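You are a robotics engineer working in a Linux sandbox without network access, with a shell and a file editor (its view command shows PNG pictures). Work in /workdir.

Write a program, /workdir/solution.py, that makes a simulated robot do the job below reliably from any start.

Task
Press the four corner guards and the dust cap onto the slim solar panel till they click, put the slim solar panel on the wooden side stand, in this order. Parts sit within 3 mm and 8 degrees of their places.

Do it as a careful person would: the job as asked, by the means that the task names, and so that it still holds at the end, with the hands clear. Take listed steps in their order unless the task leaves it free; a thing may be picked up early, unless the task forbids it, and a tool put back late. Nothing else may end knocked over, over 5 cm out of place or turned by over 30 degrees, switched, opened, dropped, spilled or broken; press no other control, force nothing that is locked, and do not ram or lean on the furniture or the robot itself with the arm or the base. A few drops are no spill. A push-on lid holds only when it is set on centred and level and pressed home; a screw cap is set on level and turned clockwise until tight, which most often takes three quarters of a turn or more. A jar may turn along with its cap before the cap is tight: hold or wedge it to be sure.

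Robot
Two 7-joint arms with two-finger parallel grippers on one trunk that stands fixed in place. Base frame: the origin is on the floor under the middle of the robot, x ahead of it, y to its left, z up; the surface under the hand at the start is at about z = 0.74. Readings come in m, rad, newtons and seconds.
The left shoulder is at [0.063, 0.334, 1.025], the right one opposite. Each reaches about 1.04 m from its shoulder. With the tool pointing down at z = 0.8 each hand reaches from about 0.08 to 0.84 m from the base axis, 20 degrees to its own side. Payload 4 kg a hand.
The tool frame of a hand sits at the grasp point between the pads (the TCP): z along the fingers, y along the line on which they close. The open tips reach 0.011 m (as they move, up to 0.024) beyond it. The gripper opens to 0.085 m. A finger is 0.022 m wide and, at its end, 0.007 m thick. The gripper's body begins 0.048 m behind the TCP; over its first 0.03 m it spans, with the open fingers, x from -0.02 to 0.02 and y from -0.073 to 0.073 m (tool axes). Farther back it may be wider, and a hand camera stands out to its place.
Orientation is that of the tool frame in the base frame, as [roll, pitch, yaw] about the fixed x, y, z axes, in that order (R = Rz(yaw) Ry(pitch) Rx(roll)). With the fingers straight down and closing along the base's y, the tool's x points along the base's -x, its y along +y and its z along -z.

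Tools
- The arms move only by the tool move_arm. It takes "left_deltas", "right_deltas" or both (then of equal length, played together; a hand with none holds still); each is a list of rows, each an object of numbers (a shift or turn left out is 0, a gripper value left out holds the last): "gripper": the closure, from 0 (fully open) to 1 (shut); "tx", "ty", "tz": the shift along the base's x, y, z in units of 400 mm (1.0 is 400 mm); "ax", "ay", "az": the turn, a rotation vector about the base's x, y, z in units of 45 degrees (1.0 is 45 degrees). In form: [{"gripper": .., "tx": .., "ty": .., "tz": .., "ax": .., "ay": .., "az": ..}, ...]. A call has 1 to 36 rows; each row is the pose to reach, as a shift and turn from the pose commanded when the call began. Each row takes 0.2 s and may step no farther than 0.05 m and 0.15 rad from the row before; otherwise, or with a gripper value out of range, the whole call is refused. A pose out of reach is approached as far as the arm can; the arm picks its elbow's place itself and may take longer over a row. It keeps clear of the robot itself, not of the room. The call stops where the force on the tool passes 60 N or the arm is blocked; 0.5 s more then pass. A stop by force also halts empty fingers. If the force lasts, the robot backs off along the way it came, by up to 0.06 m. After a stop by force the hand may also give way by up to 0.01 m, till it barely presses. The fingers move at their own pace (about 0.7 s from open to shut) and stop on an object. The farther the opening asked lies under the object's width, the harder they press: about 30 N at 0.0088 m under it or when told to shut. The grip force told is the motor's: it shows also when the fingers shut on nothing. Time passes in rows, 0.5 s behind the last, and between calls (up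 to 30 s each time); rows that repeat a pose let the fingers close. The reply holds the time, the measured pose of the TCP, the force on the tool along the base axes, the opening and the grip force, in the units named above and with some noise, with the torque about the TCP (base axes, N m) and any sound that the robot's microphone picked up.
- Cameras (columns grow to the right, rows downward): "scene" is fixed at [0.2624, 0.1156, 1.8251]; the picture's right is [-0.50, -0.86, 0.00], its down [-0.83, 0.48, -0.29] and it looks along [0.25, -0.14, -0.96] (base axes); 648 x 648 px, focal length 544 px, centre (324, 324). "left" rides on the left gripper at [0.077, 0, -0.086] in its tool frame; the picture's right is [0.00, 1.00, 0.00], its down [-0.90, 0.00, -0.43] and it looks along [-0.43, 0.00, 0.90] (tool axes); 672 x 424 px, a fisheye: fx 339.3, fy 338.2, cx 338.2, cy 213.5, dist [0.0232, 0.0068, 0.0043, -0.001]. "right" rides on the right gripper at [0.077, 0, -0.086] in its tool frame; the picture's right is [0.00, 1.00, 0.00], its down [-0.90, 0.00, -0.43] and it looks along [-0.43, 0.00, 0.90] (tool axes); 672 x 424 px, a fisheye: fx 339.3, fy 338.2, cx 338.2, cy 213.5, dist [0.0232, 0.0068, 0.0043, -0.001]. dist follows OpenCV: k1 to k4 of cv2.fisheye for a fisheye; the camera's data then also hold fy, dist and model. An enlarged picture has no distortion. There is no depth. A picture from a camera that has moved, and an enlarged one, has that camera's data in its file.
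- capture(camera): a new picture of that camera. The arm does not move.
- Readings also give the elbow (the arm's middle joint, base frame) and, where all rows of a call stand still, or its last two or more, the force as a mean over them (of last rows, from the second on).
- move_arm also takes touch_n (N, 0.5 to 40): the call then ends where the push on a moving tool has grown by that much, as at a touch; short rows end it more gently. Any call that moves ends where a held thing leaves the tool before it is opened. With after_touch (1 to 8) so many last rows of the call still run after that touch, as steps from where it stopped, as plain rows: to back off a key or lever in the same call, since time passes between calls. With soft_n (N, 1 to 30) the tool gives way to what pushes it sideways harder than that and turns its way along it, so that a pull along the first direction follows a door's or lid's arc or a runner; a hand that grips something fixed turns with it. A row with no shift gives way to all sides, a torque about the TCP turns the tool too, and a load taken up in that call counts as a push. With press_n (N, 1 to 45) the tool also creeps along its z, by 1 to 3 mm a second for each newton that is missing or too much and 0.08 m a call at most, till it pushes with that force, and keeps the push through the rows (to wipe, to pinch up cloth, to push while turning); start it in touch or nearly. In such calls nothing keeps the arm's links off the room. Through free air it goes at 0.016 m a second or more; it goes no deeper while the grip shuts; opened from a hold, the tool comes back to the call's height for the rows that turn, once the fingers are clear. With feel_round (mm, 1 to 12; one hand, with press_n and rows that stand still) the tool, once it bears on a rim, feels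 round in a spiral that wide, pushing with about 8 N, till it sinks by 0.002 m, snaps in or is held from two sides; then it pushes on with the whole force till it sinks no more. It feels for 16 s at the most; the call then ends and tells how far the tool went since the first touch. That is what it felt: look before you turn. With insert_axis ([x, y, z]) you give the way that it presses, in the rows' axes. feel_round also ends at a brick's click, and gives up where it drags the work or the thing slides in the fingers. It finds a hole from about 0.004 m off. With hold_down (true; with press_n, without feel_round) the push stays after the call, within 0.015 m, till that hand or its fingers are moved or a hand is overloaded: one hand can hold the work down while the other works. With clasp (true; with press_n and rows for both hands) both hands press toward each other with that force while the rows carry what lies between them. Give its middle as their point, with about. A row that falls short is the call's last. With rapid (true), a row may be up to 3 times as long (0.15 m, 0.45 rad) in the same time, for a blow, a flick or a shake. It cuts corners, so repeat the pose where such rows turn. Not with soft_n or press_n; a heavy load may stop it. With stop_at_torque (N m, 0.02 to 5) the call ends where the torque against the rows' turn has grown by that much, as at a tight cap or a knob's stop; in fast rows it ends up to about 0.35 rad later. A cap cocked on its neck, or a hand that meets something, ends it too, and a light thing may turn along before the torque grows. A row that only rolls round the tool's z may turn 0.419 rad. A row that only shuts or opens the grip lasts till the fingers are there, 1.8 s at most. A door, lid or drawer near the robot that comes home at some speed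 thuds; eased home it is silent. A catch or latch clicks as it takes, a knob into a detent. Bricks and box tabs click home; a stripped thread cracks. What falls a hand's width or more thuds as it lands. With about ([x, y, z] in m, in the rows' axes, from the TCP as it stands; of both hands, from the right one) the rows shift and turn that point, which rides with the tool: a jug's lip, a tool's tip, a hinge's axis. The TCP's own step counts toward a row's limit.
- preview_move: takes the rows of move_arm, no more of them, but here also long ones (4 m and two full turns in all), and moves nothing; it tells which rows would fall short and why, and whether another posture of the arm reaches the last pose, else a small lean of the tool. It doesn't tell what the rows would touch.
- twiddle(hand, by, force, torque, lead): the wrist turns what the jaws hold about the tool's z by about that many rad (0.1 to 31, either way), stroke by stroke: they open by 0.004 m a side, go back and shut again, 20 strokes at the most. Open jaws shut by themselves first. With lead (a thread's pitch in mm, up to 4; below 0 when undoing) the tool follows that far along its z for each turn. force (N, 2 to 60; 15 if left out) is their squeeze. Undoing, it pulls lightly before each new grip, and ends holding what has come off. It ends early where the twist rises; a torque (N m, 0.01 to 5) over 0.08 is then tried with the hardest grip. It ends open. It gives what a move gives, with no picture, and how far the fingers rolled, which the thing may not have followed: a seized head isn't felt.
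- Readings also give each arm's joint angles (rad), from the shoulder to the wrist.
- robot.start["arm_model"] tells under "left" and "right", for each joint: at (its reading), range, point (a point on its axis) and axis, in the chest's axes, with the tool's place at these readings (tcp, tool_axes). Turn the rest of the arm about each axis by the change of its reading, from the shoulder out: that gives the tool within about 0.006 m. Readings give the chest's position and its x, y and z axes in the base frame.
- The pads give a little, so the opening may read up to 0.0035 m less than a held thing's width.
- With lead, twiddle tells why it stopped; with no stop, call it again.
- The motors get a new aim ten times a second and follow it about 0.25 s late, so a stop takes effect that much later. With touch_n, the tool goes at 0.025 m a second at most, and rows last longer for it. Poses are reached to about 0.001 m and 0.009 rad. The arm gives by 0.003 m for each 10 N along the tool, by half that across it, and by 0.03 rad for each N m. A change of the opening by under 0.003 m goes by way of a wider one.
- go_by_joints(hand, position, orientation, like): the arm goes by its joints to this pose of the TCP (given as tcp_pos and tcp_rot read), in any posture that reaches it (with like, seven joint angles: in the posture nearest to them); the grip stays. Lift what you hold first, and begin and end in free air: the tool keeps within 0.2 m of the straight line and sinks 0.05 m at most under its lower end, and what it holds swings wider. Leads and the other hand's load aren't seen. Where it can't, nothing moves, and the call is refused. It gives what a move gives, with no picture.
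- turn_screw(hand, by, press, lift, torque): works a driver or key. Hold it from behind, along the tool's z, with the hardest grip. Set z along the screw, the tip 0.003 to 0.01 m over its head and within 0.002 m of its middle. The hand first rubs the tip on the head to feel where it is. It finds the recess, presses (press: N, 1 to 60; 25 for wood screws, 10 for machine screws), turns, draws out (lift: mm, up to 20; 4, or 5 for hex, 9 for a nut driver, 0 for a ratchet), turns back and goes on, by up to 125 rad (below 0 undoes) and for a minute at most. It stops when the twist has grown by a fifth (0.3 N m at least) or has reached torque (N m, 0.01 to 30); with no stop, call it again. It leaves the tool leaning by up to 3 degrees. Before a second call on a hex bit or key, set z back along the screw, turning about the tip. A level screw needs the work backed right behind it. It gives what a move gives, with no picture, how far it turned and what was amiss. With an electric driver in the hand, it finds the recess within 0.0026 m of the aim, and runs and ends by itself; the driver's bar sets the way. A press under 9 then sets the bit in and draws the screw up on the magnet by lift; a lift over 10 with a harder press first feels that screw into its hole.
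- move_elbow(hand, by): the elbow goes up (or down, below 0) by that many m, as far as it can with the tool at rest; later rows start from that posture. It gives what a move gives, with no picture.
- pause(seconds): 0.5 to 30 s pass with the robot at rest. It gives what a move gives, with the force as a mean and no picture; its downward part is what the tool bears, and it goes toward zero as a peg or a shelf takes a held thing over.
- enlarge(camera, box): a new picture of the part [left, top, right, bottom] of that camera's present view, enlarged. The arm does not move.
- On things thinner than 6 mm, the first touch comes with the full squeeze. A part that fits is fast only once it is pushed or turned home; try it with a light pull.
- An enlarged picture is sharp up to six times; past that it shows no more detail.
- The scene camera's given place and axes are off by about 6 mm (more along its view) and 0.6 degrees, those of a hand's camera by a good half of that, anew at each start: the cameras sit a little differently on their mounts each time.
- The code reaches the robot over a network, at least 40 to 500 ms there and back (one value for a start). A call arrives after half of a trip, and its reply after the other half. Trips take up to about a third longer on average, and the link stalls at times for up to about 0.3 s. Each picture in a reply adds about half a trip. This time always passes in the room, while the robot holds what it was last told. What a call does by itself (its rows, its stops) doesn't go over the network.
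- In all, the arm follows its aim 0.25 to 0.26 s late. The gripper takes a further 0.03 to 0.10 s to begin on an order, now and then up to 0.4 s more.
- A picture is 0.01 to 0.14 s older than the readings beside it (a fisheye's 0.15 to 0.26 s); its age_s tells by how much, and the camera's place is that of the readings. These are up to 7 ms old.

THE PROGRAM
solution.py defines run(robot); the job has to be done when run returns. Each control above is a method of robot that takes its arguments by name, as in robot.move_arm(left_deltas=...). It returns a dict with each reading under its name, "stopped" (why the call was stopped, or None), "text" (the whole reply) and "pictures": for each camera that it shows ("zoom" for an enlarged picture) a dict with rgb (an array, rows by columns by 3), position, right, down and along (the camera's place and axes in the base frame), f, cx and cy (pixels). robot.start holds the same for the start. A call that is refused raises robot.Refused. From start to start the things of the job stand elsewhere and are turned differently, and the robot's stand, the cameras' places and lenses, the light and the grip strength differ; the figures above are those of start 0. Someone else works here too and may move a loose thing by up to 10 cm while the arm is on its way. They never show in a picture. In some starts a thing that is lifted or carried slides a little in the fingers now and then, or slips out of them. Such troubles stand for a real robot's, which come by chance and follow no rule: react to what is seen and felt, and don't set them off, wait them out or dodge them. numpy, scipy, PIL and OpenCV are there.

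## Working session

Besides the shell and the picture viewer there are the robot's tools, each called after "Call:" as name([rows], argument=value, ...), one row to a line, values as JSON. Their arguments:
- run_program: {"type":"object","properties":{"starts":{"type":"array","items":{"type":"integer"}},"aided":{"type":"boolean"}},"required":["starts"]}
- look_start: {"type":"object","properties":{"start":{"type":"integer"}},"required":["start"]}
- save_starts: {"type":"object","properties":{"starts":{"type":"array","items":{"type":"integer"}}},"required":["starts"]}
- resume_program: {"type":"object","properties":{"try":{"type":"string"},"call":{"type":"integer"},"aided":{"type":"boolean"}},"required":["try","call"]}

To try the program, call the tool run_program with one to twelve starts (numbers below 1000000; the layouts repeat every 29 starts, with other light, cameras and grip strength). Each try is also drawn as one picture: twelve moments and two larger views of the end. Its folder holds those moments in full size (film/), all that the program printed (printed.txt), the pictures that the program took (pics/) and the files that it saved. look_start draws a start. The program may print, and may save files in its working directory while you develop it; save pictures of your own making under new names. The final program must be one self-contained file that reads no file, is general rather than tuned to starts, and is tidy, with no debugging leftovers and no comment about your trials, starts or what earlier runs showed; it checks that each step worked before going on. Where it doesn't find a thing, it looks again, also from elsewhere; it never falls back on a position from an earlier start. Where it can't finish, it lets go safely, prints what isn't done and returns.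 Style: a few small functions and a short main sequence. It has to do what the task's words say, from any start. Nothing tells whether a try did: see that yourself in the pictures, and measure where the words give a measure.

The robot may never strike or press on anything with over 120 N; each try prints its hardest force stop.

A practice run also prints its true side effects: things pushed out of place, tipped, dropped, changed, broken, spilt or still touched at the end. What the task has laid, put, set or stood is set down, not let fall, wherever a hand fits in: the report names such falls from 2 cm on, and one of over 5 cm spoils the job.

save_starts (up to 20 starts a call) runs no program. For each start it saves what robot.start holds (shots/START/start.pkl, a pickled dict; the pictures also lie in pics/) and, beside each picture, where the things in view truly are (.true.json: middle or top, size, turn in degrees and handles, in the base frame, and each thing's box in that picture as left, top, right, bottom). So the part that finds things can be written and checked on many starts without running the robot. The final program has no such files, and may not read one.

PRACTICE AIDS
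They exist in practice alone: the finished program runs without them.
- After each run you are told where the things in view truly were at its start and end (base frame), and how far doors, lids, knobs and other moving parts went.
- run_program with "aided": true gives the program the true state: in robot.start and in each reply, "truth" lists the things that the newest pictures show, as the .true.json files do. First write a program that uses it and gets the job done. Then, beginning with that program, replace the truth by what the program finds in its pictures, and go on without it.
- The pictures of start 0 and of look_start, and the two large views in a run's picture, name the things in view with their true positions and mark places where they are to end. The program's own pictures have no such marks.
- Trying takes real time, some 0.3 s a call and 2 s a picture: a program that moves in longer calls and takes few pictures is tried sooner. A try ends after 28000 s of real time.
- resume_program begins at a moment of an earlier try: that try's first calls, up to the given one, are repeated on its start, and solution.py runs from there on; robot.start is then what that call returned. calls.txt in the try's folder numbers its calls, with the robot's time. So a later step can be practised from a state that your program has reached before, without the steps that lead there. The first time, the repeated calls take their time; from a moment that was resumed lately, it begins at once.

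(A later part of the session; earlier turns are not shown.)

```bash
cd /workdir && cat dev/p3_motion.py dev/p4_job.py
```

```text
# ---------------------------------------------------------------- motion

class Arm:
    """One arm with its camera. aim is the commanded pose, load the held part and the hand's pose on it."""

    def __init__(self, robot, side):
        model = robot.start['arm_model'][side]
        self.robot, self.side, self.sign = robot, side, 1 if side == 'left' else -1
        self.shoulder = np.add(model['point'][1], robot.start['chest position'])
        self.roll_sign = -np.sign(np.dot(model['axis'][6], model['tool_axes'][2]))
        self.read(robot.start)
        self.aim, self.load = self.pose, None
        self.lens = robot.start['pictures'][side]
        self.mount = inv(self.pose) @ camera_pose(self.lens)
        self.correction, self.calibrated, self.balance = np.eye(4), False, np.ones(3, np.float32)

    def read(self, reply):
        turn = Rotation.from_euler('xyz', reply[f'{self.side}_tcp_rot']).as_rotvec()
        self.pose = frame(reply[f'{self.side}_tcp_pos'], turn)
        self.push, self.width = reply[f'{self.side}_ft_force'][2], reply[f'{self.side}_gripper_width']
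        self.roll = self.roll_sign * reply[f'{self.side}_joint angles'][6]
        self.clicked = any(sound in reply.get('text', '') for sound in ('snap', 'click'))

    def easy_yaw(self, place):
        """The yaw at which the wrist is in the middle of its range."""
        return np.arctan2(*(place - self.shoulder)[1::-1]) + np.pi

    def roll_at(self, pose):
        return wrap(yaw_and_lean(pose)[0] - self.easy_yaw(pose[:3, 3]))

    def reaches(self, pose):
        return norm(apply(pose, (0, 0, -WRIST)) - self.shoulder) < REACH

    def path(self, goal, step):
        """Poses along the straight way to a goal, turning the way that the wrist allows."""
        start, end = (np.r_[p[:3, 3], np.hstack(yaw_and_lean(p))] for p in (self.aim, goal))
        start[3] = self.easy_yaw(start[:3]) + self.roll + wrap(self.roll_at(self.aim) - self.roll)
        turn = wrap(end[3] - start[3])
        end[3] = start[3] + turn if abs(turn) < 0.2 else self.easy_yaw(end[:3]) + self.roll_at(goal)
        count = int(max(norm((end - start)[:3]) / step, norm((end - start)[3:]) / 0.14)) + 1
        return [hand_pose(p[:3], p[3], p[4:]) for p in np.linspace(start, end, count + 1)[1:]]

    def move(self, goal, width=None, step=0.04, hold=0, **touch):
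        """Goes to a pose. With touch_n, tells whether a touch ended the move."""
        path = self.path(goal, step) + [goal] * hold
        grip = {} if width is None else {'gripper': float(np.clip(1 - width / 0.085, 0, 1))}
        for poses in (path[i:i + 36] for i in range(0, len(path), 36)):
            steps = [np.r_[(p - self.aim)[:3, 3] / 0.4, turn_of(p @ inv(self.aim)) / (np.pi / 4)] for p in poses]
            rows = [dict(zip(('tx', 'ty', 'tz', 'ax', 'ay', 'az'), s.tolist()), **grip) for s in steps]
            reply = self.robot.move_arm(**{f'{self.side}_deltas': rows}, **touch)
            self.read(reply)
            self.aim = poses[-1]
            if reply['stopped'] and touch:
                self.aim = raised(goal, self.pose[2, 3] - goal[2, 3])
                return True
            if reply['stopped'] or gap(self.pose, self.aim)[0] > 0.02:
                self.aim = self.pose
                raise Retry(f'the {self.side} arm stopped short: {reply["stopped"]}')
        return False

    def shift(self, by, **options):
        return self.move(frame(by) @ self.aim, **options)

    def grip(self, width):
        self.move(self.aim, width, hold=1)

    def settle(self, goal):
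        """Goes to a pose and takes out what is left of the error."""
        self.move(goal, step=0.02)
        for _ in range(4):
            distance, angle = gap(goal, self.pose)
            if distance < 0.0007 and angle < 0.01:
                return
            error = 0.6 * turn_of(inv(self.pose) @ goal) * (angle > 0.01)
            self.move(frame(0.6 * (goal - self.pose)[:3, 3]) @ self.aim @ frame(turn=error))
        if gap(goal, self.pose)[0] > 0.003:
            raise Retry(f'the {self.side} hand does not reach its place')

    def lifted(self, pose):
        """The pose, raised if need be so that hand and load pass over everything on the table."""
        part, grasp = self.load or (None, None)
        points = np.vstack(placed(pose @ inv(grasp), part.shape) if part else placed(pose, gripper_shape(0.03)))
        return raised(pose, max(0, (OVER_PARTS if part is PANEL else OVER_PANEL) - points[:, 2].min()))

    def travel(self, goal, leaflet, width=None):
        """Goes up, across to over the goal by way of the room in front of the leaflet, and rests there."""
        start, end = self.lifted(self.aim), self.lifted(goal)
        fronts = [frame(-leaflet[:3, 0] * max(0, apply(inv(leaflet), p[:3, 3])[0] + 0.16)) @ p for p in (start, end)]
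        for pose in (start, *fronts):
            if min(max(gap(pose, other)) for other in (self.aim, end)) > 0.001:
                self.move(pose)
        self.move(end, width, hold=2)

    def viewpoint(self, point, yaw, distance, slant=-0.2):
        """The hand's pose from which the camera sees a point at this slant, leaning outward as far as needed."""
        outward = (point - self.shoulder)[:2] / norm((point - self.shoulder)[:2])
        seen = self.mount[:3, 3] + distance * np.array([np.sin(slant), 0, np.cos(slant)])
        poses = [hand_pose(point, yaw, a * outward[::-1] * (1, -1)) @ frame(-seen) for a in np.arange(0, 0.7, 0.05)]
        return next(filter(self.reaches, poses), poses[-1])

    def look(self, points=None):
        """An enlarged view of these points, or else a wide one."""
        size = np.array(self.lens['rgb'].shape[1::-1])
        corners = np.r_[0.13 * size[0], 0, 0.87 * size[0], size[1]]
        if points is not None:
            local = apply(inv(self.pose @ self.mount), points)
            matrix = np.array([[self.lens['f'], 0, self.lens['cx']], [0, self.lens['fy'], self.lens['cy']], [0, 0, 1]])
            rays = local[None, :, :2] / np.maximum(local[:, 2:], 0.01)
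            pixels = np.clip(cv2.fisheye.distortPoints(rays, matrix, np.array(self.lens['dist']))[0], 0, size)
            corners = np.r_[pixels.min(0), pixels.max(0)]
        reply = self.robot.enlarge(camera=self.side, box=corners.astype(int).tolist())
        return View(reply['pictures']['zoom'], self)


# ---------------------------------------------------------------- the workplace

class Bench:
    """What is known of the table, and how far the job has come."""

    def __init__(self, robot):
        self.arms = [Arm(robot, side) for side in ('left', 'right')]
        self.mounted, self.loose, self.views = [], [], []
        self.poses, self.panel = {}, None

    def survey(self, attempt):
        """Finds everything from high above, from other places at each attempt."""
        self.views, aside = [], (0, -0.05, 0.03)[attempt % 3]
        for x, y, z, yaw in ((0.5, 0.22, 1.15, 0), (0.52, 0.3, 1.12, -np.pi / 2)):
            for arm in sorted(self.arms, key=lambda a: a.aim[2, 3]):
                self.go(arm, hand_pose((x + aside, y * arm.sign, z), yaw * arm.sign), 0.085, alone=False)
            self.views += [arm.look() for arm in self.arms]
        for thing in (STAND, FIXTURE):
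            self.poses[thing.name] = find_furniture(self.views, thing, (0.55, 0, SHELF), 0.55)
        x, y = self.poses['fixture'][:2, 3]
        self.poses['leaflet'] = find_furniture(self.views, LEAFLET, (x + 0.25, y, TABLE), 0.35, 0.6)
        self.panel, score = max((find_pattern(self.views, PANEL_PATTERN, (x, y, z + THICKNESS), 0.5)
                                 for z in (TABLE, SHELF)), key=lambda found: found[1])
        if score < 0.6:
            raise Retry('the panel is not in sight')
        hidden = placed(self.poses['leaflet'], LEAFLET.shape)
        self.loose = [(part, place) for part in (GUARD, CAP) for place in find_blobs(self.views, part, (x, y), 0.55, hidden)
                      if all(norm(place[:2] - (self.panel @ seat)[:2, 3]) > 0.035 for _, seat in self.mounted)]

    def free_seats(self, part):
        return [seat for seat in part.seats if not any(seat is taken for _, taken in self.mounted)]

    def free_spot(self):
        """A bare place on the mat that both arms reach."""
        middle = np.array([0.45, 0, TABLE])
        points, colours = colour_map(self.views, middle, 0.25, 0.005)
        room = 0.005 * cv2.distanceTransform(among(colours, 'green').astype(np.uint8), cv2.DIST_L2, 3)
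        return points.reshape(-1, 3)[np.argmax(np.minimum(room, 0.06) - 0.1 * norm(points - middle, axis=2))]

    def pieces(self, *furniture):
        """Convex pieces of this furniture and of the loose and the mounted parts."""
        things = ([(self.poses[thing.name], thing.shape) for thing in furniture]
                  + [(frame(place), LOOSE_SHAPE) for _, place in self.loose]
                  + [(self.panel @ seat, part.shape) for part, seat in self.mounted])
        return [piece for thing in things for piece in placed(*thing)]

    def easiest(self, options, width):
        """Of (arm, hand poses, ...) the one in reach with most room and least strain, or None."""
        obstacles = [ConvexHull(piece) for piece in self.pieces(LEAFLET, FIXTURE, STAND) + placed(self.panel, PANEL.shape)]
        scales = np.r_[0.012, np.full(len(obstacles) - 1, 0.003)]

        def cost(option):
            arm, poses = option[:2]
            total = 0.1 * np.ptp([arm.roll_at(pose) for pose in poses])
            for pose in poses:
                hand = [ConvexHull(piece) for piece in placed(pose, gripper_shape(width) + WRIST_SHAPE)]
                room = np.array([min(separation(piece, other) for piece in hand) for other in obstacles])
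                total += 10 * np.exp(-room / scales).sum() + 3 * norm(yaw_and_lean(pose)[1])
                total += (arm.roll_at(pose) / 2.4) ** 8
            return total

        return min((o for o in options if all(o[0].reaches(raised(p, 0.04)) for p in o[1])), key=cost, default=None)

    def go(self, arm, pose, width=None, alone=True):
        """Brings a hand over a pose, with the other one out of its way."""
        for other in self.arms:
            if alone and other is not arm:
                self.park(other)
        if 'leaflet' in self.poses:
            arm.travel(pose, self.poses['leaflet'], width)
        else:
            arm.move(pose, width, hold=2)

    def park(self, arm):
        place = np.array([0.42, 0.45 * arm.sign, 1.08])
        if norm(arm.aim[:3, 3] - place) > 0.01:
            self.go(arm, hand_pose(place, arm.easy_yaw(place) + np.clip(arm.roll, -2, 2)), alone=False)


# ---------------------------------------------------------------- looking closely

def view_from_side(bench, arm, pose, size, turn=0, distance=0.27, slant=-0.2):
    """A view of the panel or a support; with no turn, its length lies across the picture."""
    place, across = pose[:3, 3], heading(pose) + np.pi / 2
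    yaw = arm.easy_yaw(place) + wrap(2 * (across - arm.easy_yaw(place))) / 2 + turn
    bench.go(arm, arm.viewpoint(place, yaw, distance, slant), 0.085)
    return arm.look(apply(pose, box(-size[0], size[0], -size[1], size[1], 0, 0)))


def calibrate(bench, arm):
    """Finds how the camera sits on its mount, from three views of the panel on the fixture."""
    views, poses, turn = [], [], np.copysign(np.pi / 2, arm.roll)
    for stance in ((turn, 0.25, -0.6), (0, 0.22, -0.2), (-turn, 0.25, -0.6)):
        views.append(view_from_side(bench, arm, bench.panel, (155, 40), *stance))
        poses.append(find_panel(views[-1], bench.panel))
    arm.correction, bench.panel = camera_correction(views, poses)
    arm.calibrated = True


def locate_part(bench, arm, part, place):
    poses = [arm.viewpoint(place + (0, 0, 0.014), arm.easy_yaw(place) + roll, 0.19) for roll in (0, -0.8, 0.8, -1.6, 1.6)]
    choice = bench.easiest([(arm, [pose]) for pose in poses], 0.04)
    bench.go(arm, choice[1][0] if choice else poses[0], 0.04)
    return find_part(arm.look(place + box(-50, 50, -50, 50, 14, 14)), part, place, bench.pieces(STAND))


def locate_panel_end(bench, arm, seat, hand):
    """Measures the panel anew at the end where a seat is, with the hand turned as it will be there."""
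    end = bench.panel @ frame((np.copysign(0.1, seat[0, 3]), 0, 0))
    bench.go(arm, arm.viewpoint(end[:3, 3], yaw_and_lean(hand)[0], 0.17))
    view = arm.look(apply(end, box(-70, 70, -40, 40, 0, 0)))
    pose, share = fit_panel(view, bench.panel, (20, 20, 0, 0, 0, 3), (4, 2, 1))
    if share < 0.55 or gap(pose, bench.panel)[0] > 0.008:
        raise Retry('the panel has moved')
    bench.panel = pose


def check_grasp(bench, arm):
    """Measures how the small part sits in the fingers."""
    part, grasp = arm.load
    middle = apply(arm.pose @ inv(grasp), (0, 0, 0.012))
    view = arm.look(middle + box(-25, 25, -25, 25, -20, 20))
    pixels = outline(view, middle, bench.pieces(STAND))
    pose, error = fit_part(view, part, view.tool @ inv(grasp), pixels, (3, 0.5, 3, 0.5, 5, 0.5),
                           view.tool @ frame((0, 0, 0.018)))
    if error > 0.35:
        raise Retry(f'the {part.name} does not sit well in the fingers')
    arm.load = part, inv(pose) @ view.tool


# ---------------------------------------------------------------- handling

def grasps(part, leans=(0, 0.12, 0.24, 0.36)):
    """The hand's poses on a part; a leaning hand keeps its camera on the upper side."""
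    return [hand_pose((0, 0, part.hold + 0.011 * np.sin(lean)), yaw) @ frame(turn=(0, lean, 0))
            @ frame((0, 0, -tip_reach(part.width)))
            for lean in leans for yaw in np.linspace(0, 2 * np.pi, part.turns, endpoint=False)]


def opening(part):
    return part.width + (0.018 if part is PANEL else 0.012)


def pick(bench, arm, part, pose, grasp):
    bench.go(arm, pose @ grasp, opening(part))
    arm.settle(raised(pose @ grasp, 0.02))
    if arm.shift((0, 0, -0.02), step=0.005, touch_n=5):
        raise Retry(f'the fingers met something on their way to the {part.name}')
    arm.grip(0)
    if abs(arm.width - part.width) > 0.004:
        raise Retry(f'the fingers missed the {part.name}')
    arm.load = part, inv(pose) @ arm.pose
    arm.move(arm.lifted(arm.aim), step=0.015)


def release(arm):
    arm.load = None
    arm.grip(arm.width + 0.01)
    arm.move(arm.lifted(arm.aim), step=0.015)


def set_down(bench, arm, pose):
    """Lowers the load to a pose till it bears on something, and lets go."""
    goal = pose @ arm.load[1]
    bench.go(arm, goal)
    arm.settle(raised(goal, 0.014))
    arm.shift((0, 0, -0.02), step=0.003, touch_n=5)
    release(arm)


def set_aside(bench, arm):
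    """Stands the held small part on a bare place."""
    spot, (_, grasp) = bench.free_spot(), arm.load
    poses = [flat(spot, yaw) for yaw in np.linspace(-np.pi, np.pi, 12, endpoint=False)]
    set_down(bench, arm, min(poses, key=lambda pose: abs(arm.roll_at(pose @ grasp))))


def press(bench, arm, seat):
    """Slides the held part up to its seat and pushes it down; tells whether it clicked."""
    arm.move(raised(bench.panel @ seat @ arm.load[1], 0.026), step=0.02, hold=2)
    check_grasp(bench, arm)
    part, grasp = arm.load
    lead = (bench.panel @ seat)[:3, :3] @ part.lead
    arm.settle(frame(lead) @ raised(bench.panel @ seat @ grasp, 0.015))
    arm.shift((0, 0, -0.0055))
    arm.shift(-lead)
    for _ in range(14):
        if arm.clicked or arm.push > 20:
            break
        arm.shift((0, 0, -0.0015))
    if arm.clicked:
        arm.shift((0, 0, -0.003))
        return True
    arm.move(arm.lifted(arm.aim), step=0.01)
    return False


def let_go(bench, arm):
    """Puts down what the hand still holds, and takes it clear."""
    if arm.load and abs(arm.width - arm.load[0].width) < 0.006:
        if arm.load[0] is not PANEL:
            return set_aside(bench, arm)
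        arm.shift((0, 0, -0.06), step=0.003, touch_n=5)
    release(arm)


# ---------------------------------------------------------------- the steps of the job

def plan_carry(bench, arms, support):
    goals = [raised(support, THICKNESS) @ flat((0, 0, 0), yaw) for yaw in (0, np.pi)]
    plan = bench.easiest([(arm, [bench.panel @ grasp, goal @ grasp], grasp, goal)
                          for arm, grasp, goal in product(arms, grasps(PANEL), goals)], opening(PANEL))
    if plan is None:
        raise Retry('the panel is out of reach')
    return plan


def bring_panel(bench, thing):
    """Lays the panel in the middle of the fixture or the stand, unless it is seen to lie there."""
    support = bench.poses[thing.name]
    arm = plan_carry(bench, bench.arms, support)[0]
    for _ in range(4):
        support = find_furniture([view_from_side(bench, arm, support, (230, 110))], thing, support[:3, 3], 0.11)
        bench.poses[thing.name] = support
        bench.panel = resting(find_panel(view_from_side(bench, arm, bench.panel, (165, 50)), bench.panel))
        ends = apply(inv(raised(support, THICKNESS)) @ bench.panel, [(-0.13, 0, 0), (0.13, 0, 0)])
        if (abs(abs(ends) - (0.13, 0, 0)) < (0.007, 0.009, 0.003)).all():
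            return
        _, _, grasp, goal = plan_carry(bench, [arm], support)
        pick(bench, arm, PANEL, bench.panel, grasp)
        set_down(bench, arm, goal)
        bench.panel = goal
    raise Retry(f'the panel does not come to rest on the {thing.name}')


def mount_next(bench, part):
    """Presses the leftmost loose part into the leftmost seat in reach, or brings it nearer."""
    places = [place for kind, place in bench.loose if kind is part]
    if not places:
        raise Retry(f'no loose {part.name} is in sight')
    place = max(places, key=lambda p: p[1])
    bench.loose = [entry for entry in bench.loose if entry[1] is not place]
    seats = sorted(bench.free_seats(part), key=lambda seat: -(bench.panel @ seat)[1, 3])
    upright = grasps(part, [0])
    arms = sorted(bench.arms, key=lambda arm: norm(arm.shoulder - place))
    arm, seat = next(((arm, seat) for seat in seats for arm in arms
                      if all(arm.reaches(raised(p @ upright[0], 0.05)) for p in (frame(place), bench.panel @ seat))),
                     (arms[0], None))
    pose = locate_part(bench, arm, part, place)
    plan = seat is not None and bench.easiest(
        [(arm, [pose @ grasp, bench.panel @ seat @ flat((0, 0, 0), yaw) @ grasp], grasp, yaw)
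         for grasp in upright for yaw in ([0] if part is GUARD else np.arange(4) * np.pi / 2)], opening(part))
    if plan:
        _, (_, hand), grasp, yaw = plan
        pick(bench, arm, part, pose, grasp)
        for _ in range(3):
            locate_panel_end(bench, arm, seat, hand)
            if press(bench, arm, seat @ flat((0, 0, 0), yaw)):
                bench.mounted.append((part, seat))
                return release(arm)
        raise Retry(f'the {part.name} does not click in')
    plan = bench.easiest([(arm, [pose @ grasp], grasp) for grasp in grasps(part)], opening(part))
    if plan is None:
        raise Retry(f'the {part.name} is out of reach')
    pick(bench, arm, part, pose, plan[2])
    check_grasp(bench, arm)
    set_aside(bench, arm)
    raise Retry(f'the {part.name} was brought nearer')


def run(robot):
    bench = Bench(robot)
    for attempt in range(15):
        try:
            bench.survey(attempt)
            if bench.free_seats(GUARD) or bench.free_seats(CAP):
                bring_panel(bench, FIXTURE)
            for arm in sorted(bench.arms, key=lambda a: a.aim[2, 3]):
                if not arm.calibrated:
                    calibrate(bench, arm)
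            for part in (GUARD, CAP):
                while bench.free_seats(part):
                    mount_next(bench, part)
            bring_panel(bench, STAND)
            print('Done: all five parts have clicked in, and the panel lies on the stand.')
            break
        except (Retry, robot.Refused) as trouble:
            print(f'Looking again: {trouble}.')
            for arm in bench.arms:
                let_go(bench, arm)
    else:
        print(f'Not done: {len(bench.free_seats(GUARD))} corner guards and {len(bench.free_seats(CAP))} dust caps',
              'are still to be pressed on, and the panel is not on the stand.')
    for arm in bench.arms:
        bench.park(arm)
```

```bash
cd /workdir && cat dev/wrap.py; ls dev runs
```

```text
# ======== development wrapper
import pickle, traceback, time
np.set_printoptions(suppress=True, linewidth=200)
LOG, TRACE, NOW = [], [], [0.0]
def _show(T):
    if T is None: return 'None'
    return f"{(T[:3,3]*1000).round(1)}{np.degrees(Rotation.from_matrix(T[:3,:3]).as_euler('xyz')).round(1)}"
def note(*a, loud=False):
    s = f'{NOW[0]:.0f}s #{CALLS[0]} ' + ' '.join(map(str, a)); TRACE.append(s)
    if loud: print(s)
CALLS = [0]
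class Proxy:
    def __init__(s, r): s.r = r; s.start = r.start; s.Refused = r.Refused
    def __getattr__(s, n):
        f = getattr(s.r, n)
        def g(**k):
            CALLS[0] += 1
            r = f(**k)
            NOW[0] = r.get('time_s', NOW[0])
            if n == 'move_arm':
                side = 'left' if 'left_deltas' in k else 'right'
                extra = [l[:150] for l in r['text'].split('\n') if not any(l.startswith(q) for q in ('left_', 'right_', 'chest', 'time')) and 'joints allow' not in l]
                note('   mv', side[0], len(k[side + '_deltas']), np.round(np.array(r[side + '_tcp_pos']) * 1000, 1), np.degrees(r[side + '_tcp_rot']).round(1), 'F', r[side + '_ft_force'], 'w', r[side + '_gripper_width'], r[side + '_grasp_force'], 'q', np.round(r[side + '_joint angles'], 1).tolist() if len(k[side + '_deltas']) > 5 else '', r['stopped'] or '', extra or '')
            if 'truth' in r and n == 'enlarge': LAST[0] = r['truth']
            return r
        return g
LAST = [None]
_look = Arm.look
def look(self, points=None):
    v = _look(self, points)
    LOG.append(dict(tag=f'{len(LOG)} ' + ' '.join(f.name for f in traceback.extract_stack() if f.name in WATCH)[-22:], pic=dict(rgb=np.clip(v.rgb / self.balance, 0, 255).round().astype(np.uint8), f=v.f, cx=v.centre[0] + .5, cy=v.centre[1] + .5, position=v.given[:3, 3], right=v.given[:3, 0], down=v.given[:3, 1], along=v.given[:3, 2]), side=self.side, pose=self.pose, corr=self.correction, mount=self.mount, w=self.width, load=self.load and (self.load[0].name, self.load[1]), panel=BENCH[0].panel, parts=BENCH[0].pieces(STAND) if BENCH[0].panel is not None else [], truth=LAST[0], balance=self.balance))
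    note('  look', len(LOG) - 1, 'f', round(v.f))
    return v
Arm.look = look
WATCH = 'survey calibrate locate_part locate_panel_end check_grasp bring_panel check_seat'.split()
BENCH = [None]
def _wrap(name, after):
    if name not in globals(): return
    f = globals()[name]
    def g(*a, **k):
        r = f(*a, **k); after(r, *a); return r
    globals()[name] = g
_wrap('find_panel', lambda r, *a: note('find_panel', _show(r)))
_wrap('fit_panel', lambda r, *a: note(' fit_panel', _show(r[0]), round(r[1], 2)))
_wrap('find_pattern', lambda r, *a: len(a) < 6 and note(' pattern', _show(r[0]), round(float(r[1]), 2)))
_wrap('find_part', lambda r, v, p, n, h: note('find_part', p.name, _show(r), 'near', (n * 1000).round()))
_wrap('fit_part', lambda r, v, p, q, px, f, *a: a and note(' fit_part', _show(inv(q) @ r[0]), round(r[1], 3), len(px)))
_wrap('camera_correction', lambda r, *a: note('correction', _show(r[0]), _show(r[1])))
_wrap('pick', lambda r, b, a, p, pose, g: note('picked', a.side, p.name, _show(pose), 'grasp', _show(g)))
_wrap('press', lambda r, b, a, s: note('press', a.load[0].name, r, loud=not r))
_survey = Bench.survey
def survey(self, *a):
    BENCH[0] = self; _survey(self, *a); note('survey', [(p.name[:3], (q[:2] * 1000).round().tolist()) for p, q in self.loose])
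Bench.survey = survey
_print = print
SAID, PATIENCE = [], 2
def print(*a, **k):
    s = ' '.join(map(str, a))
    if not s[:1].isdigit(): s = f'{NOW[0]:.0f}s #{CALLS[0]} pic{len(LOG) - 1} ' + s; TRACE.append('*** ' + s)
    _print(s[:230])
    if 'Looking again' in s and 'nearer' not in s:
        SAID.append(s.split('Looking again')[1][:40])
        if SAID.count(SAID[-1]) >= PATIENCE: raise KeyboardInterrupt
_run = run
def run(robot):
    try: _run(Proxy(robot))
    except KeyboardInterrupt: _print('aborted')
    except Exception: _print(traceback.format_exc()[-900:])
    finally:
        for l in LOG: l['pic']['rgb'] = cv2.imencode('.png', l['pic']['rgb'], [cv2.IMWRITE_PNG_COMPRESSION, 1])[1]
        pickle.dump(LOG, open('log.pkl', 'wb')); open('trace.txt', 'w').write('\n'.join(TRACE) + '\n')
dev:
ba0.py
base.py
build.sh
core.py
explore2.py
final.py
gfit0.py
good1.py
lib.py
logm.py
mont.py
ortho0.py
over.py
p1_geometry.py
p2_vision.py
p3_motion.py
p4_job.py
press.py
summ.py
t1.py
t10.py
t11.py
t2.py
t3.py
t4.py
t5.py
t6.py
t7.py
t8.py
t9.py
wrap.py

runs:
003_start16
004_start2
005_start2
006_start2
007_start2
008_start0
008_start12
008_start16
008_start17
008_start20
008_start22
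008_start25
008_start28
008_start3
008_start9
009_start2
010_start0
010_start2
011_start0
011_start2
012_start0
012_start2
013_start30
013_start32
013_start33
013_start34
013_start35
013_start36
013_start38
013_start45
```

```bash
cd /workdir && ls runs/013_start45 runs/013_start45/film | head -40; grep -v ' mv ' runs/013_start45/trace.txt | grep -E '\*\*\*|picked|press' | cut -c1-200; cat dev/press.py dev/over.py dev/lib.py
```

```text
runs/013_start45:
calls.txt
film
film.png
log.pkl
pics
printed.txt
solution.py
trace.txt

runs/013_start45/film:
00_0s.png
01_34s.png
02_70s.png
03_103s.png
04_131s.png
05_165s.png
06_223s.png
07_280s.png
08_352s.png
09_435s.png
10_566s.png
11_680s.png
50s #22 picked left solar panel [511.7 300.  758. ][ 0.   0.  72.4] grasp [-0.   0.   5.5][180.   0. 180.]
*** 53s #23 pic5 Looking again: the left arm stopped short: stopped in row 7 (left hand): the held thing left the tool; the commanded pose is now the measured one.
117s #50 picked left solar panel [515.9 112.7 758. ][ 0.   0.  87.2] grasp [-0.   0.   5.5][180.   0. 180.]
152s #73 picked left solar panel [599.4  49.3 780. ][ 0.   0.  90.6] grasp [-0.   0.   5.5][180.   0. 180.]
246s #126 picked left corner guard [685.4 288.6 740. ][  0.    0.  150.3] grasp [-0.   0.  39.9][180.   0. 180.]
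265s #143 press corner guard True
292s #160 picked left corner guard [823.5 209.3 740. ][   0.     0.  -140.8] grasp [-0.  -8.5 42.2][180.  -20.6  90. ]
*** 308s #170 pic26 Looking again: the corner guard was brought nearer.
394s #211 picked left corner guard [723.9 184.5 740. ][  0.   0. -39.] grasp [-0.   0.  39.9][180.   0. 180.]
424s #231 press corner guard True
442s #243 picked left corner guard [432.3  14.9 740. ][   0.     0.  -119.6] grasp [ 0.   0.  39.9][180.   0.  90.]
463s #262 press corner guard True
488s #276 picked right corner guard [462.7 -58.3 740. ][  0.    0.  -94.4] grasp [ 0.   0.  39.9][180.   0.  90.]
508s #297 press corner guard True
533s #312 picked left dust cap [ 458.1 -114.2  740. ][0. 0. 0.] grasp [ 0. -0. 28.][180.   0.  -0.]
554s #332 press dust cap True
587s #352 picked right solar panel [608.7  52.8 780. ][ 0.   0.  88.8] grasp [ 0.  -0.   5.5][180.   0.  -0.]
*** 589s #353 pic46 Looking again: the right arm stopped short: stopped in row 3 (right hand): the held thing left the tool; the commanded pose is now the measured one.
652s #383 picked right solar panel [576.8  52.7 780. ][ 0.   0.  89.2] grasp [ 0.  -0.   5.5][180.   0.  -0.]
*** 676s #402 pic54 Done: all five parts have clicked in, and the panel lies on the stand.
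import re,sys,glob,numpy as np
for f in sorted(sum((glob.glob(f'runs/{a}/trace.txt') for a in sys.argv[1:]),[])):
    rows=[];out=[]
    for l in open(f):
        if 'fit_part' in l: rows=[]
        m=re.search(r'mv . \d+ \[(.*?)\] \[.*?\] F \[(.*?)\]',l)
        if m: rows.append([*map(float,m[1].split()),*map(float,m[2].split(',')),'snap' in l])
        if ' press ' in l:
            R=np.array(rows); z=R[:,2]-R[-1,2]; F=R[:,5]; lat=np.hypot(R[:,3],R[:,4])
            if 'False' in l: out.append('FAIL'); continue
            hi=(z>5.5)&(z<13); k=R[:,6].argmax()
            out.append(f"{l.split()[3][0]} {F[hi].max():.0f}@{z[hi][F[hi].argmax()]:.0f} s{F[:k+1].max():.0f}@{z[k]:.1f} l{lat.max():.0f}")
    print(f.split('/')[1][4:],' | '.join(out))
exec(open('/workdir/dev/lib.py').read())
ims=[]
for a in sys.argv[1:]:
    r,i=a.split(':'); l=load(r)[int(i)]; v=view(l); im=l['pic']['rgb'].copy()
    if 'check_grasp' in l['tag']:
        part=GUARD if 'guard' in l['load'][0] else CAP; g=l['load'][1]
        px=outline(v,apply(l['pose']@inv(g),(0,0,.012)),l['parts'])
        pose,e=fit_part(v,part,v.tool@inv(g),px,(3,.5,3,.5,5,.5),v.tool@frame((0,0,.018))); print(a,show(inv(v.tool@inv(g))@pose),e)
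        for pc in placed(pose,part.shape): cv2.polylines(im,[cv2.convexHull(v.project(pc).astype(np.int32))],True,(0,255,0),1)
        for p in px.astype(int): cv2.circle(im,tuple(map(int,p)),1,(0,0,255),-1)
    cv2.putText(im,a,(5,20),0,.6,(255,0,255),2); ims.append(cv2.resize(im,(500,500),interpolation=cv2.INTER_AREA))
while len(ims)%3 and len(ims)>3: ims.append(ims[0]*0)
cv2.imwrite('/workdir/v/m.png',np.vstack([np.hstack(ims[i:i+3]) for i in range(0,len(ims),3)])[...,::-1])
import sys,pickle,json,time,glob
exec(open('/workdir/dev/final.py').read())
np.set_printoptions(suppress=True,linewidth=200)
class A:
    def __init__(s,l): s.correction=l.get('corr',np.eye(4)); s.mount=l['mount']; s.width=l['w']; s.balance=l.get('balance',np.ones(3,np.float32))
PAL=np.array([(0,0,0),(0,140,0),(230,230,230),(70,70,70),(0,60,255),(200,170,100),(255,120,0),(255,0,60)],np.uint8)
def load(run):
    L=pickle.load(open(glob.glob(f'/workdir/runs/{run}/log.pkl')[0],'rb'))
    for l in L:
        if l['pic']['rgb'].ndim<3: l['pic']['rgb']=cv2.imdecode(l['pic']['rgb'],1)
    return L
def view(l): return View(l['pic'],A(l))
def tr(s):
    th={}
    for c in ['scene','left','right']:
        for t in json.load(open(f'/workdir/shots/{s%29}/pics/000_{c}.true.json'))['things']: th[(t['name'],tuple(t.get('centre',t.get('top'))))]=t
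    return list(th.values())
def show(T):
    if T is None: return 'None'
    return f"{(T[:3,3]*1000).round(1)}{np.degrees(Rotation.from_matrix(T[:3,:3]).as_euler('xyz')).round(1)}"
```

View /workdir/start0/pics/000_scene.png

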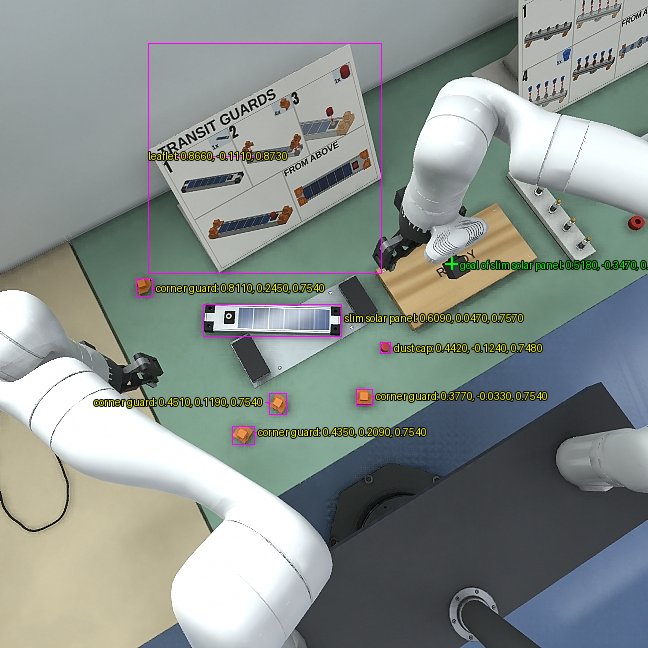

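```bash
cd /workdir && cat dev/t11.py; grep -n "" runs/013_start45/trace.txt | sed -n 25,60p | cut -c1-260
```

```text
exec(open('dev/lib.py').read())
import os
if not os.path.exists('/tmp/hand.pkl') or len(sys.argv)>1:
    D=[]
    for f in sorted(glob.glob('runs/01[2-9]_*/log.pkl')):
        r=f.split('/')[1]; L=load(r)
        D+=[(r,i,l) for i,l in enumerate(L) if 'check_grasp' in l['tag'] and 'locate_part' in L[i-1]['tag']+L[i-2]['tag']]
    pickle.dump(D,open('/tmp/hand.pkl','wb'))
D=pickle.load(open('/tmp/hand.pkl','rb')); R={}
for r,i,l in D:
    v=view(l); part=GUARD if 'guard' in l['load'][0] else CAP; g=l['load'][1]
    px=outline(v,apply(l['pose']@inv(g),(0,0,.012)),l['parts']); ax=v.tool@frame((0,0,.018)); p0=v.tool@inv(g); o=[]
    for fr in ((3,.5,3,.5,5,.5),(3,.5,3,0,0,0)):
        pose,e=fit_part(v,part,p0,px,fr,ax); d=inv(ax)@pose@inv(p0)@ax
        tip=(v.tool[:3,:3].T@(apply(pose,(0,0,.003))-apply(p0,(0,0,.003))))*1000
        o.append(f'{tip.round(1)} {np.degrees(turn_of(d))[1]:.1f} e{e:.2f}')
    k=int(round(np.degrees(yaw_and_lean(g)[0])/90))%4 if part is GUARD else 'cap'
    R.setdefault(str(k),[]).append(f'{r[4:]}:{i} {l["side"][0]} '+' | '.join(o))
for k in sorted(R): print(k); print('\n'.join(R[k]))
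25:37s #15  fit_panel [511.8 300.  751. ][  -0.7    0.4 -107.7] 0.57
26:37s #15  fit_panel [522.2 316.5 783.6][-7.5  4.9 73.9] 0.24
27:37s #15  fit_panel [519.3 311.7 770.9][  12.2   -3.3 -106.7] 0.26
28:37s #15 find_panel [511.7 300.  751. ][ 0.7 -0.3 72.4]
29:42s #16    mv l 14 [510.7 300.  834.2] [ 179.7   -0.1 -107.4] F [-0.3, -0.1, 0.0] w 0.0764 0.0 q [-0.4, 0.8, -0.8, 1.8, 0.7, 0.9, 1.2]  
30:44s #17    mv l 3 [511.1 301.6 784.9] [ 179.7   -0.2 -107.4] F [0.1, 0.3, -0.2] w 0.0764 0.0 q   
31:44s #18    mv l 1 [512.  301.2 784.3] [ 179.7   -0.1 -107.4] F [0.4, 0.2, -0.6] w 0.0764 0.1 q   
32:45s #19    mv l 1 [511.4 300.2 783.1] [ 179.7   -0.1 -107.4] F [-0.3, 1.1, -1.0] w 0.0764 0.1 q   
33:47s #20    mv l 5 [512.  298.6 762.4] [ 179.7   -0.1 -107.4] F [-0.2, 0.0, 0.3] w 0.0764 0.0 q   
34:49s #21    mv l 2 [512.  299.1 763.1] [-179.8   -0.2 -107.4] F [0.4, 1.0, 3.9] w 0.058 28.1 q   
35:50s #22    mv l 3 [512.2 298.6 803.6] [-179.8   -0.1 -107.4] F [-0.2, 0.0, -2.1] w 0.058 27.8 q   
36:50s #22 picked left solar panel [511.7 300.  758. ][ 0.   0.  72.4] grasp [-0.   0.   5.5][180.   0. 180.]
37:53s #23    mv l 7 [528.7  47.4 800.9] [-179.8    0.   -89.6] F [0.0, -0.4, 0.4] w 0.0 23.1 q [0.2, 0.9, -0.7, 1.4, 0.6, 1.0, 0.6] stopped in row 7 (left hand): the held thing left the tool; the commanded pose is now the measured one ['stopped in row 7 (left
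38:*** 53s #23 pic5 Looking again: the left arm stopped short: stopped in row 7 (left hand): the held thing left the tool; the commanded pose is now the measured one.
39:55s #24    mv l 2 [528.7  47.4 801. ] [-179.8    0.   -89.6] F [-0.3, -0.6, 0.0] w 0.0097 0.2 q   
40:56s #25    mv l 3 [528.   46.6 833.3] [-179.7    0.   -89.6] F [-0.5, 0.1, 0.3] w 0.0097 0.1 q   
41:57s #26    mv r 2 [ 421.  -446.7 1080. ] [ 179.9   -0.1 -108.7] F [0.5, 0.3, 0.3] w 0.0849 0.0 q   
42:58s #27    mv r 1 [ 421.  -446.7 1080. ] [ 179.9   -0.1 -108.7] F [-0.7, -0.1, 0.3] w 0.0849 0.1 q   
43:59s #28    mv l 1 [525.6  47.2 833. ] [-179.7    0.   -89.6] F [-0.1, 0.0, 0.3] w 0.0097 0.0 q   
44:62s #29    mv l 14 [ 448.6  221.5 1150. ] [179.9   0.1 179.9] F [0.5, -1.2, -0.9] w 0.0854 0.0 q [-0.5, 0.5, -1.4, 1.3, 0.5, 1.8, 2.4]  
45:70s #30    mv r 36 [ 451.  -215.7 1150.2] [ 179.9   -0.1 -179.8] F [-0.1, -0.3, 0.9] w 0.0849 0.1 q [-0.1, 0.3, -0.5, 1.3, 0.1, 1.7, 2.8]  
46:71s #31    mv r 2 [ 450.8 -216.7 1150.2] [ 179.9    0.  -179.9] F [-0.1, 0.3, 0.8] w 0.0849 0.1 q   
47:71s #32   look 6 f 324
48:71s #33   look 7 f 324
49:80s #34    mv l 36 [ 470.2  299.9 1121.5] [179.9   0.   89.9] F [-0.5, 0.6, -0.4] w 0.0854 0.0 q [-0.2, 0.3, -0.3, 1.3, 0.1, 1.6, -1.7]  
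50:88s #35    mv r 36 [ 470.6 -296.  1119. ] [179.9   0.  -90. ] F [-0.9, 0.6, 0.0] w 0.0849 0.1 q [0.3, 0.2, 0.2, 1.4, -0.1, 1.6, -1.6]  
51:88s #36   look 8 f 324
52:88s #37   look 9 f 324
53:88s #37  pattern [ 567. -299.  764.][  0.   0. -90.] 0.98
54:88s #37  pattern [602.  45. 764.][  0.    0.  -91.1] 0.96
55:88s #37  pattern [ 682. -115.  740.][ 0.   0.  -1.1] 0.95
56:88s #37  pattern [519. 110. 756.][ 0.   0.  88.1] 0.82
57:88s #37  pattern [259. 324. 780.][   0.     0.  -142.8] 0.6
58:88s #37 survey [('cor', [459.0, -59.0]), ('cor', [681.0, 286.0]), ('cor', [720.0, 182.0]), ('cor', [817.0, 206.0]), ('dus', [456.0, -114.0])]
59:97s #38    mv r 7 [ 421.8 -446.7 1077.9] [-180.    -0.1 -108.9] F [0.0, -0.6, 0.3] w 0.0849 0.0 q [0.0, 0.2, 0.4, 1.6, -0.1, 1.4, -1.5]  
60:100s #39    mv l 12 [525.8  48.2 944.4] [-180.     0.1   -1.3] F [0.4, -0.3, -0.2] w 0.0854 0.0 q [0.2, 0.7, -0.7, 1.3, 0.5, 1.3, -0.8]  
```

```bash
cd /workdir && cat runs/013_start45/printed.txt | head; tail -5 runs/013_start45/calls.txt | cut -c1-300; python3 dev/press.py '01[23]*'; nproc
```

```text
53s #23 pic5 Looking again: the left arm stopped short: stopped in row 7 (left hand): the held thing left the tool; the commanded pose is now the measured one.
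308s #170 pic26 Looking again: the corner guard was brought nearer.
589s #353 pic46 Looking again: the right arm stopped short: stopped in row 3 (right hand): the held thing left the tool; the commanded pose is now the measured one.
676s #402 pic54 Done: all five parts have clicked in, and the panel lies on the stand.
400 674.2 s move_arm
401 675.5 s move_arm
402 675.7 s enlarge
403 678.0 s move_arm
404 680.3 s move_arm
start0 c 1@10 s4@0.0 l2 | c -0@11 s3@0.0 l3 | c 0@10 s2@0.0 l1 | c 2@9 s3@-0.1 l2 | d 0@9 s13@0.2 l7
start2 c 1@6 s1@0.0 l2 | c 1@9 s5@0.0 l3 | c 0@8 s2@0.2 l6 | c 1@8 s4@0.1 l3 | d 0@6 s9@0.0 l5
start30 c 1@9 s3@0.0 l2 | c 0@8 s4@0.0 l2 | c 0@9 s2@0.0 l3 | c 2@9 s3@0.0 l4 | d 0@9 s12@0.0 l4
start32 c 2@11 s4@0.0 l4 | c 1@9 s3@0.2 l3 | c 6@10 s6@0.3 l2 | c 1@6 s3@0.0 l3 | d 2@7 s7@0.0 l3
start33 c 3@8 s3@0.0 l3 | c 0@6 s3@0.0 l3 | c 1@9 s4@0.0 l2 | c 1@10 s2@0.0 l2 | d 1@9 s9@0.0 l2
start34 FAIL | c 1@9 s3@0.1 l3 | c 0@6 s2@0.1 l2 | c 1@9 s1@0.4 l2 | c 0@6 s3@0.0 l2 | d 1@9 s10@0.0 l4
start35 c 4@10 s5@0.0 l3 | c 1@9 s2@0.0 l3 | c 1@9 s3@0.0 l1 | c 2@10 s2@0.0 l1 | d 0@10 s8@0.0 l4
start36 c 0@9 s2@0.0 l3 | c 3@10 s4@0.0 l3 | c 1@9 s2@0.0 l3 | c 1@9 s3@0.0 l3 | d 2@7 s10@0.1 l5
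start38 c 3@9 s4@0.0 l2 | c 0@9 s3@0.0 l3 | c 4@10 s4@0.3 l4 | c 0@6 s2@0.0 l3 | d 1@6 s13@0.2 l5
start45 c 5@9 s5@0.0 l2 | c 2@9 s3@0.0 l2 | c 1@9 s3@0.0 l3 | c 2@10 s5@0.0 l4 | d 2@6 s10@0.1 l4
2
```

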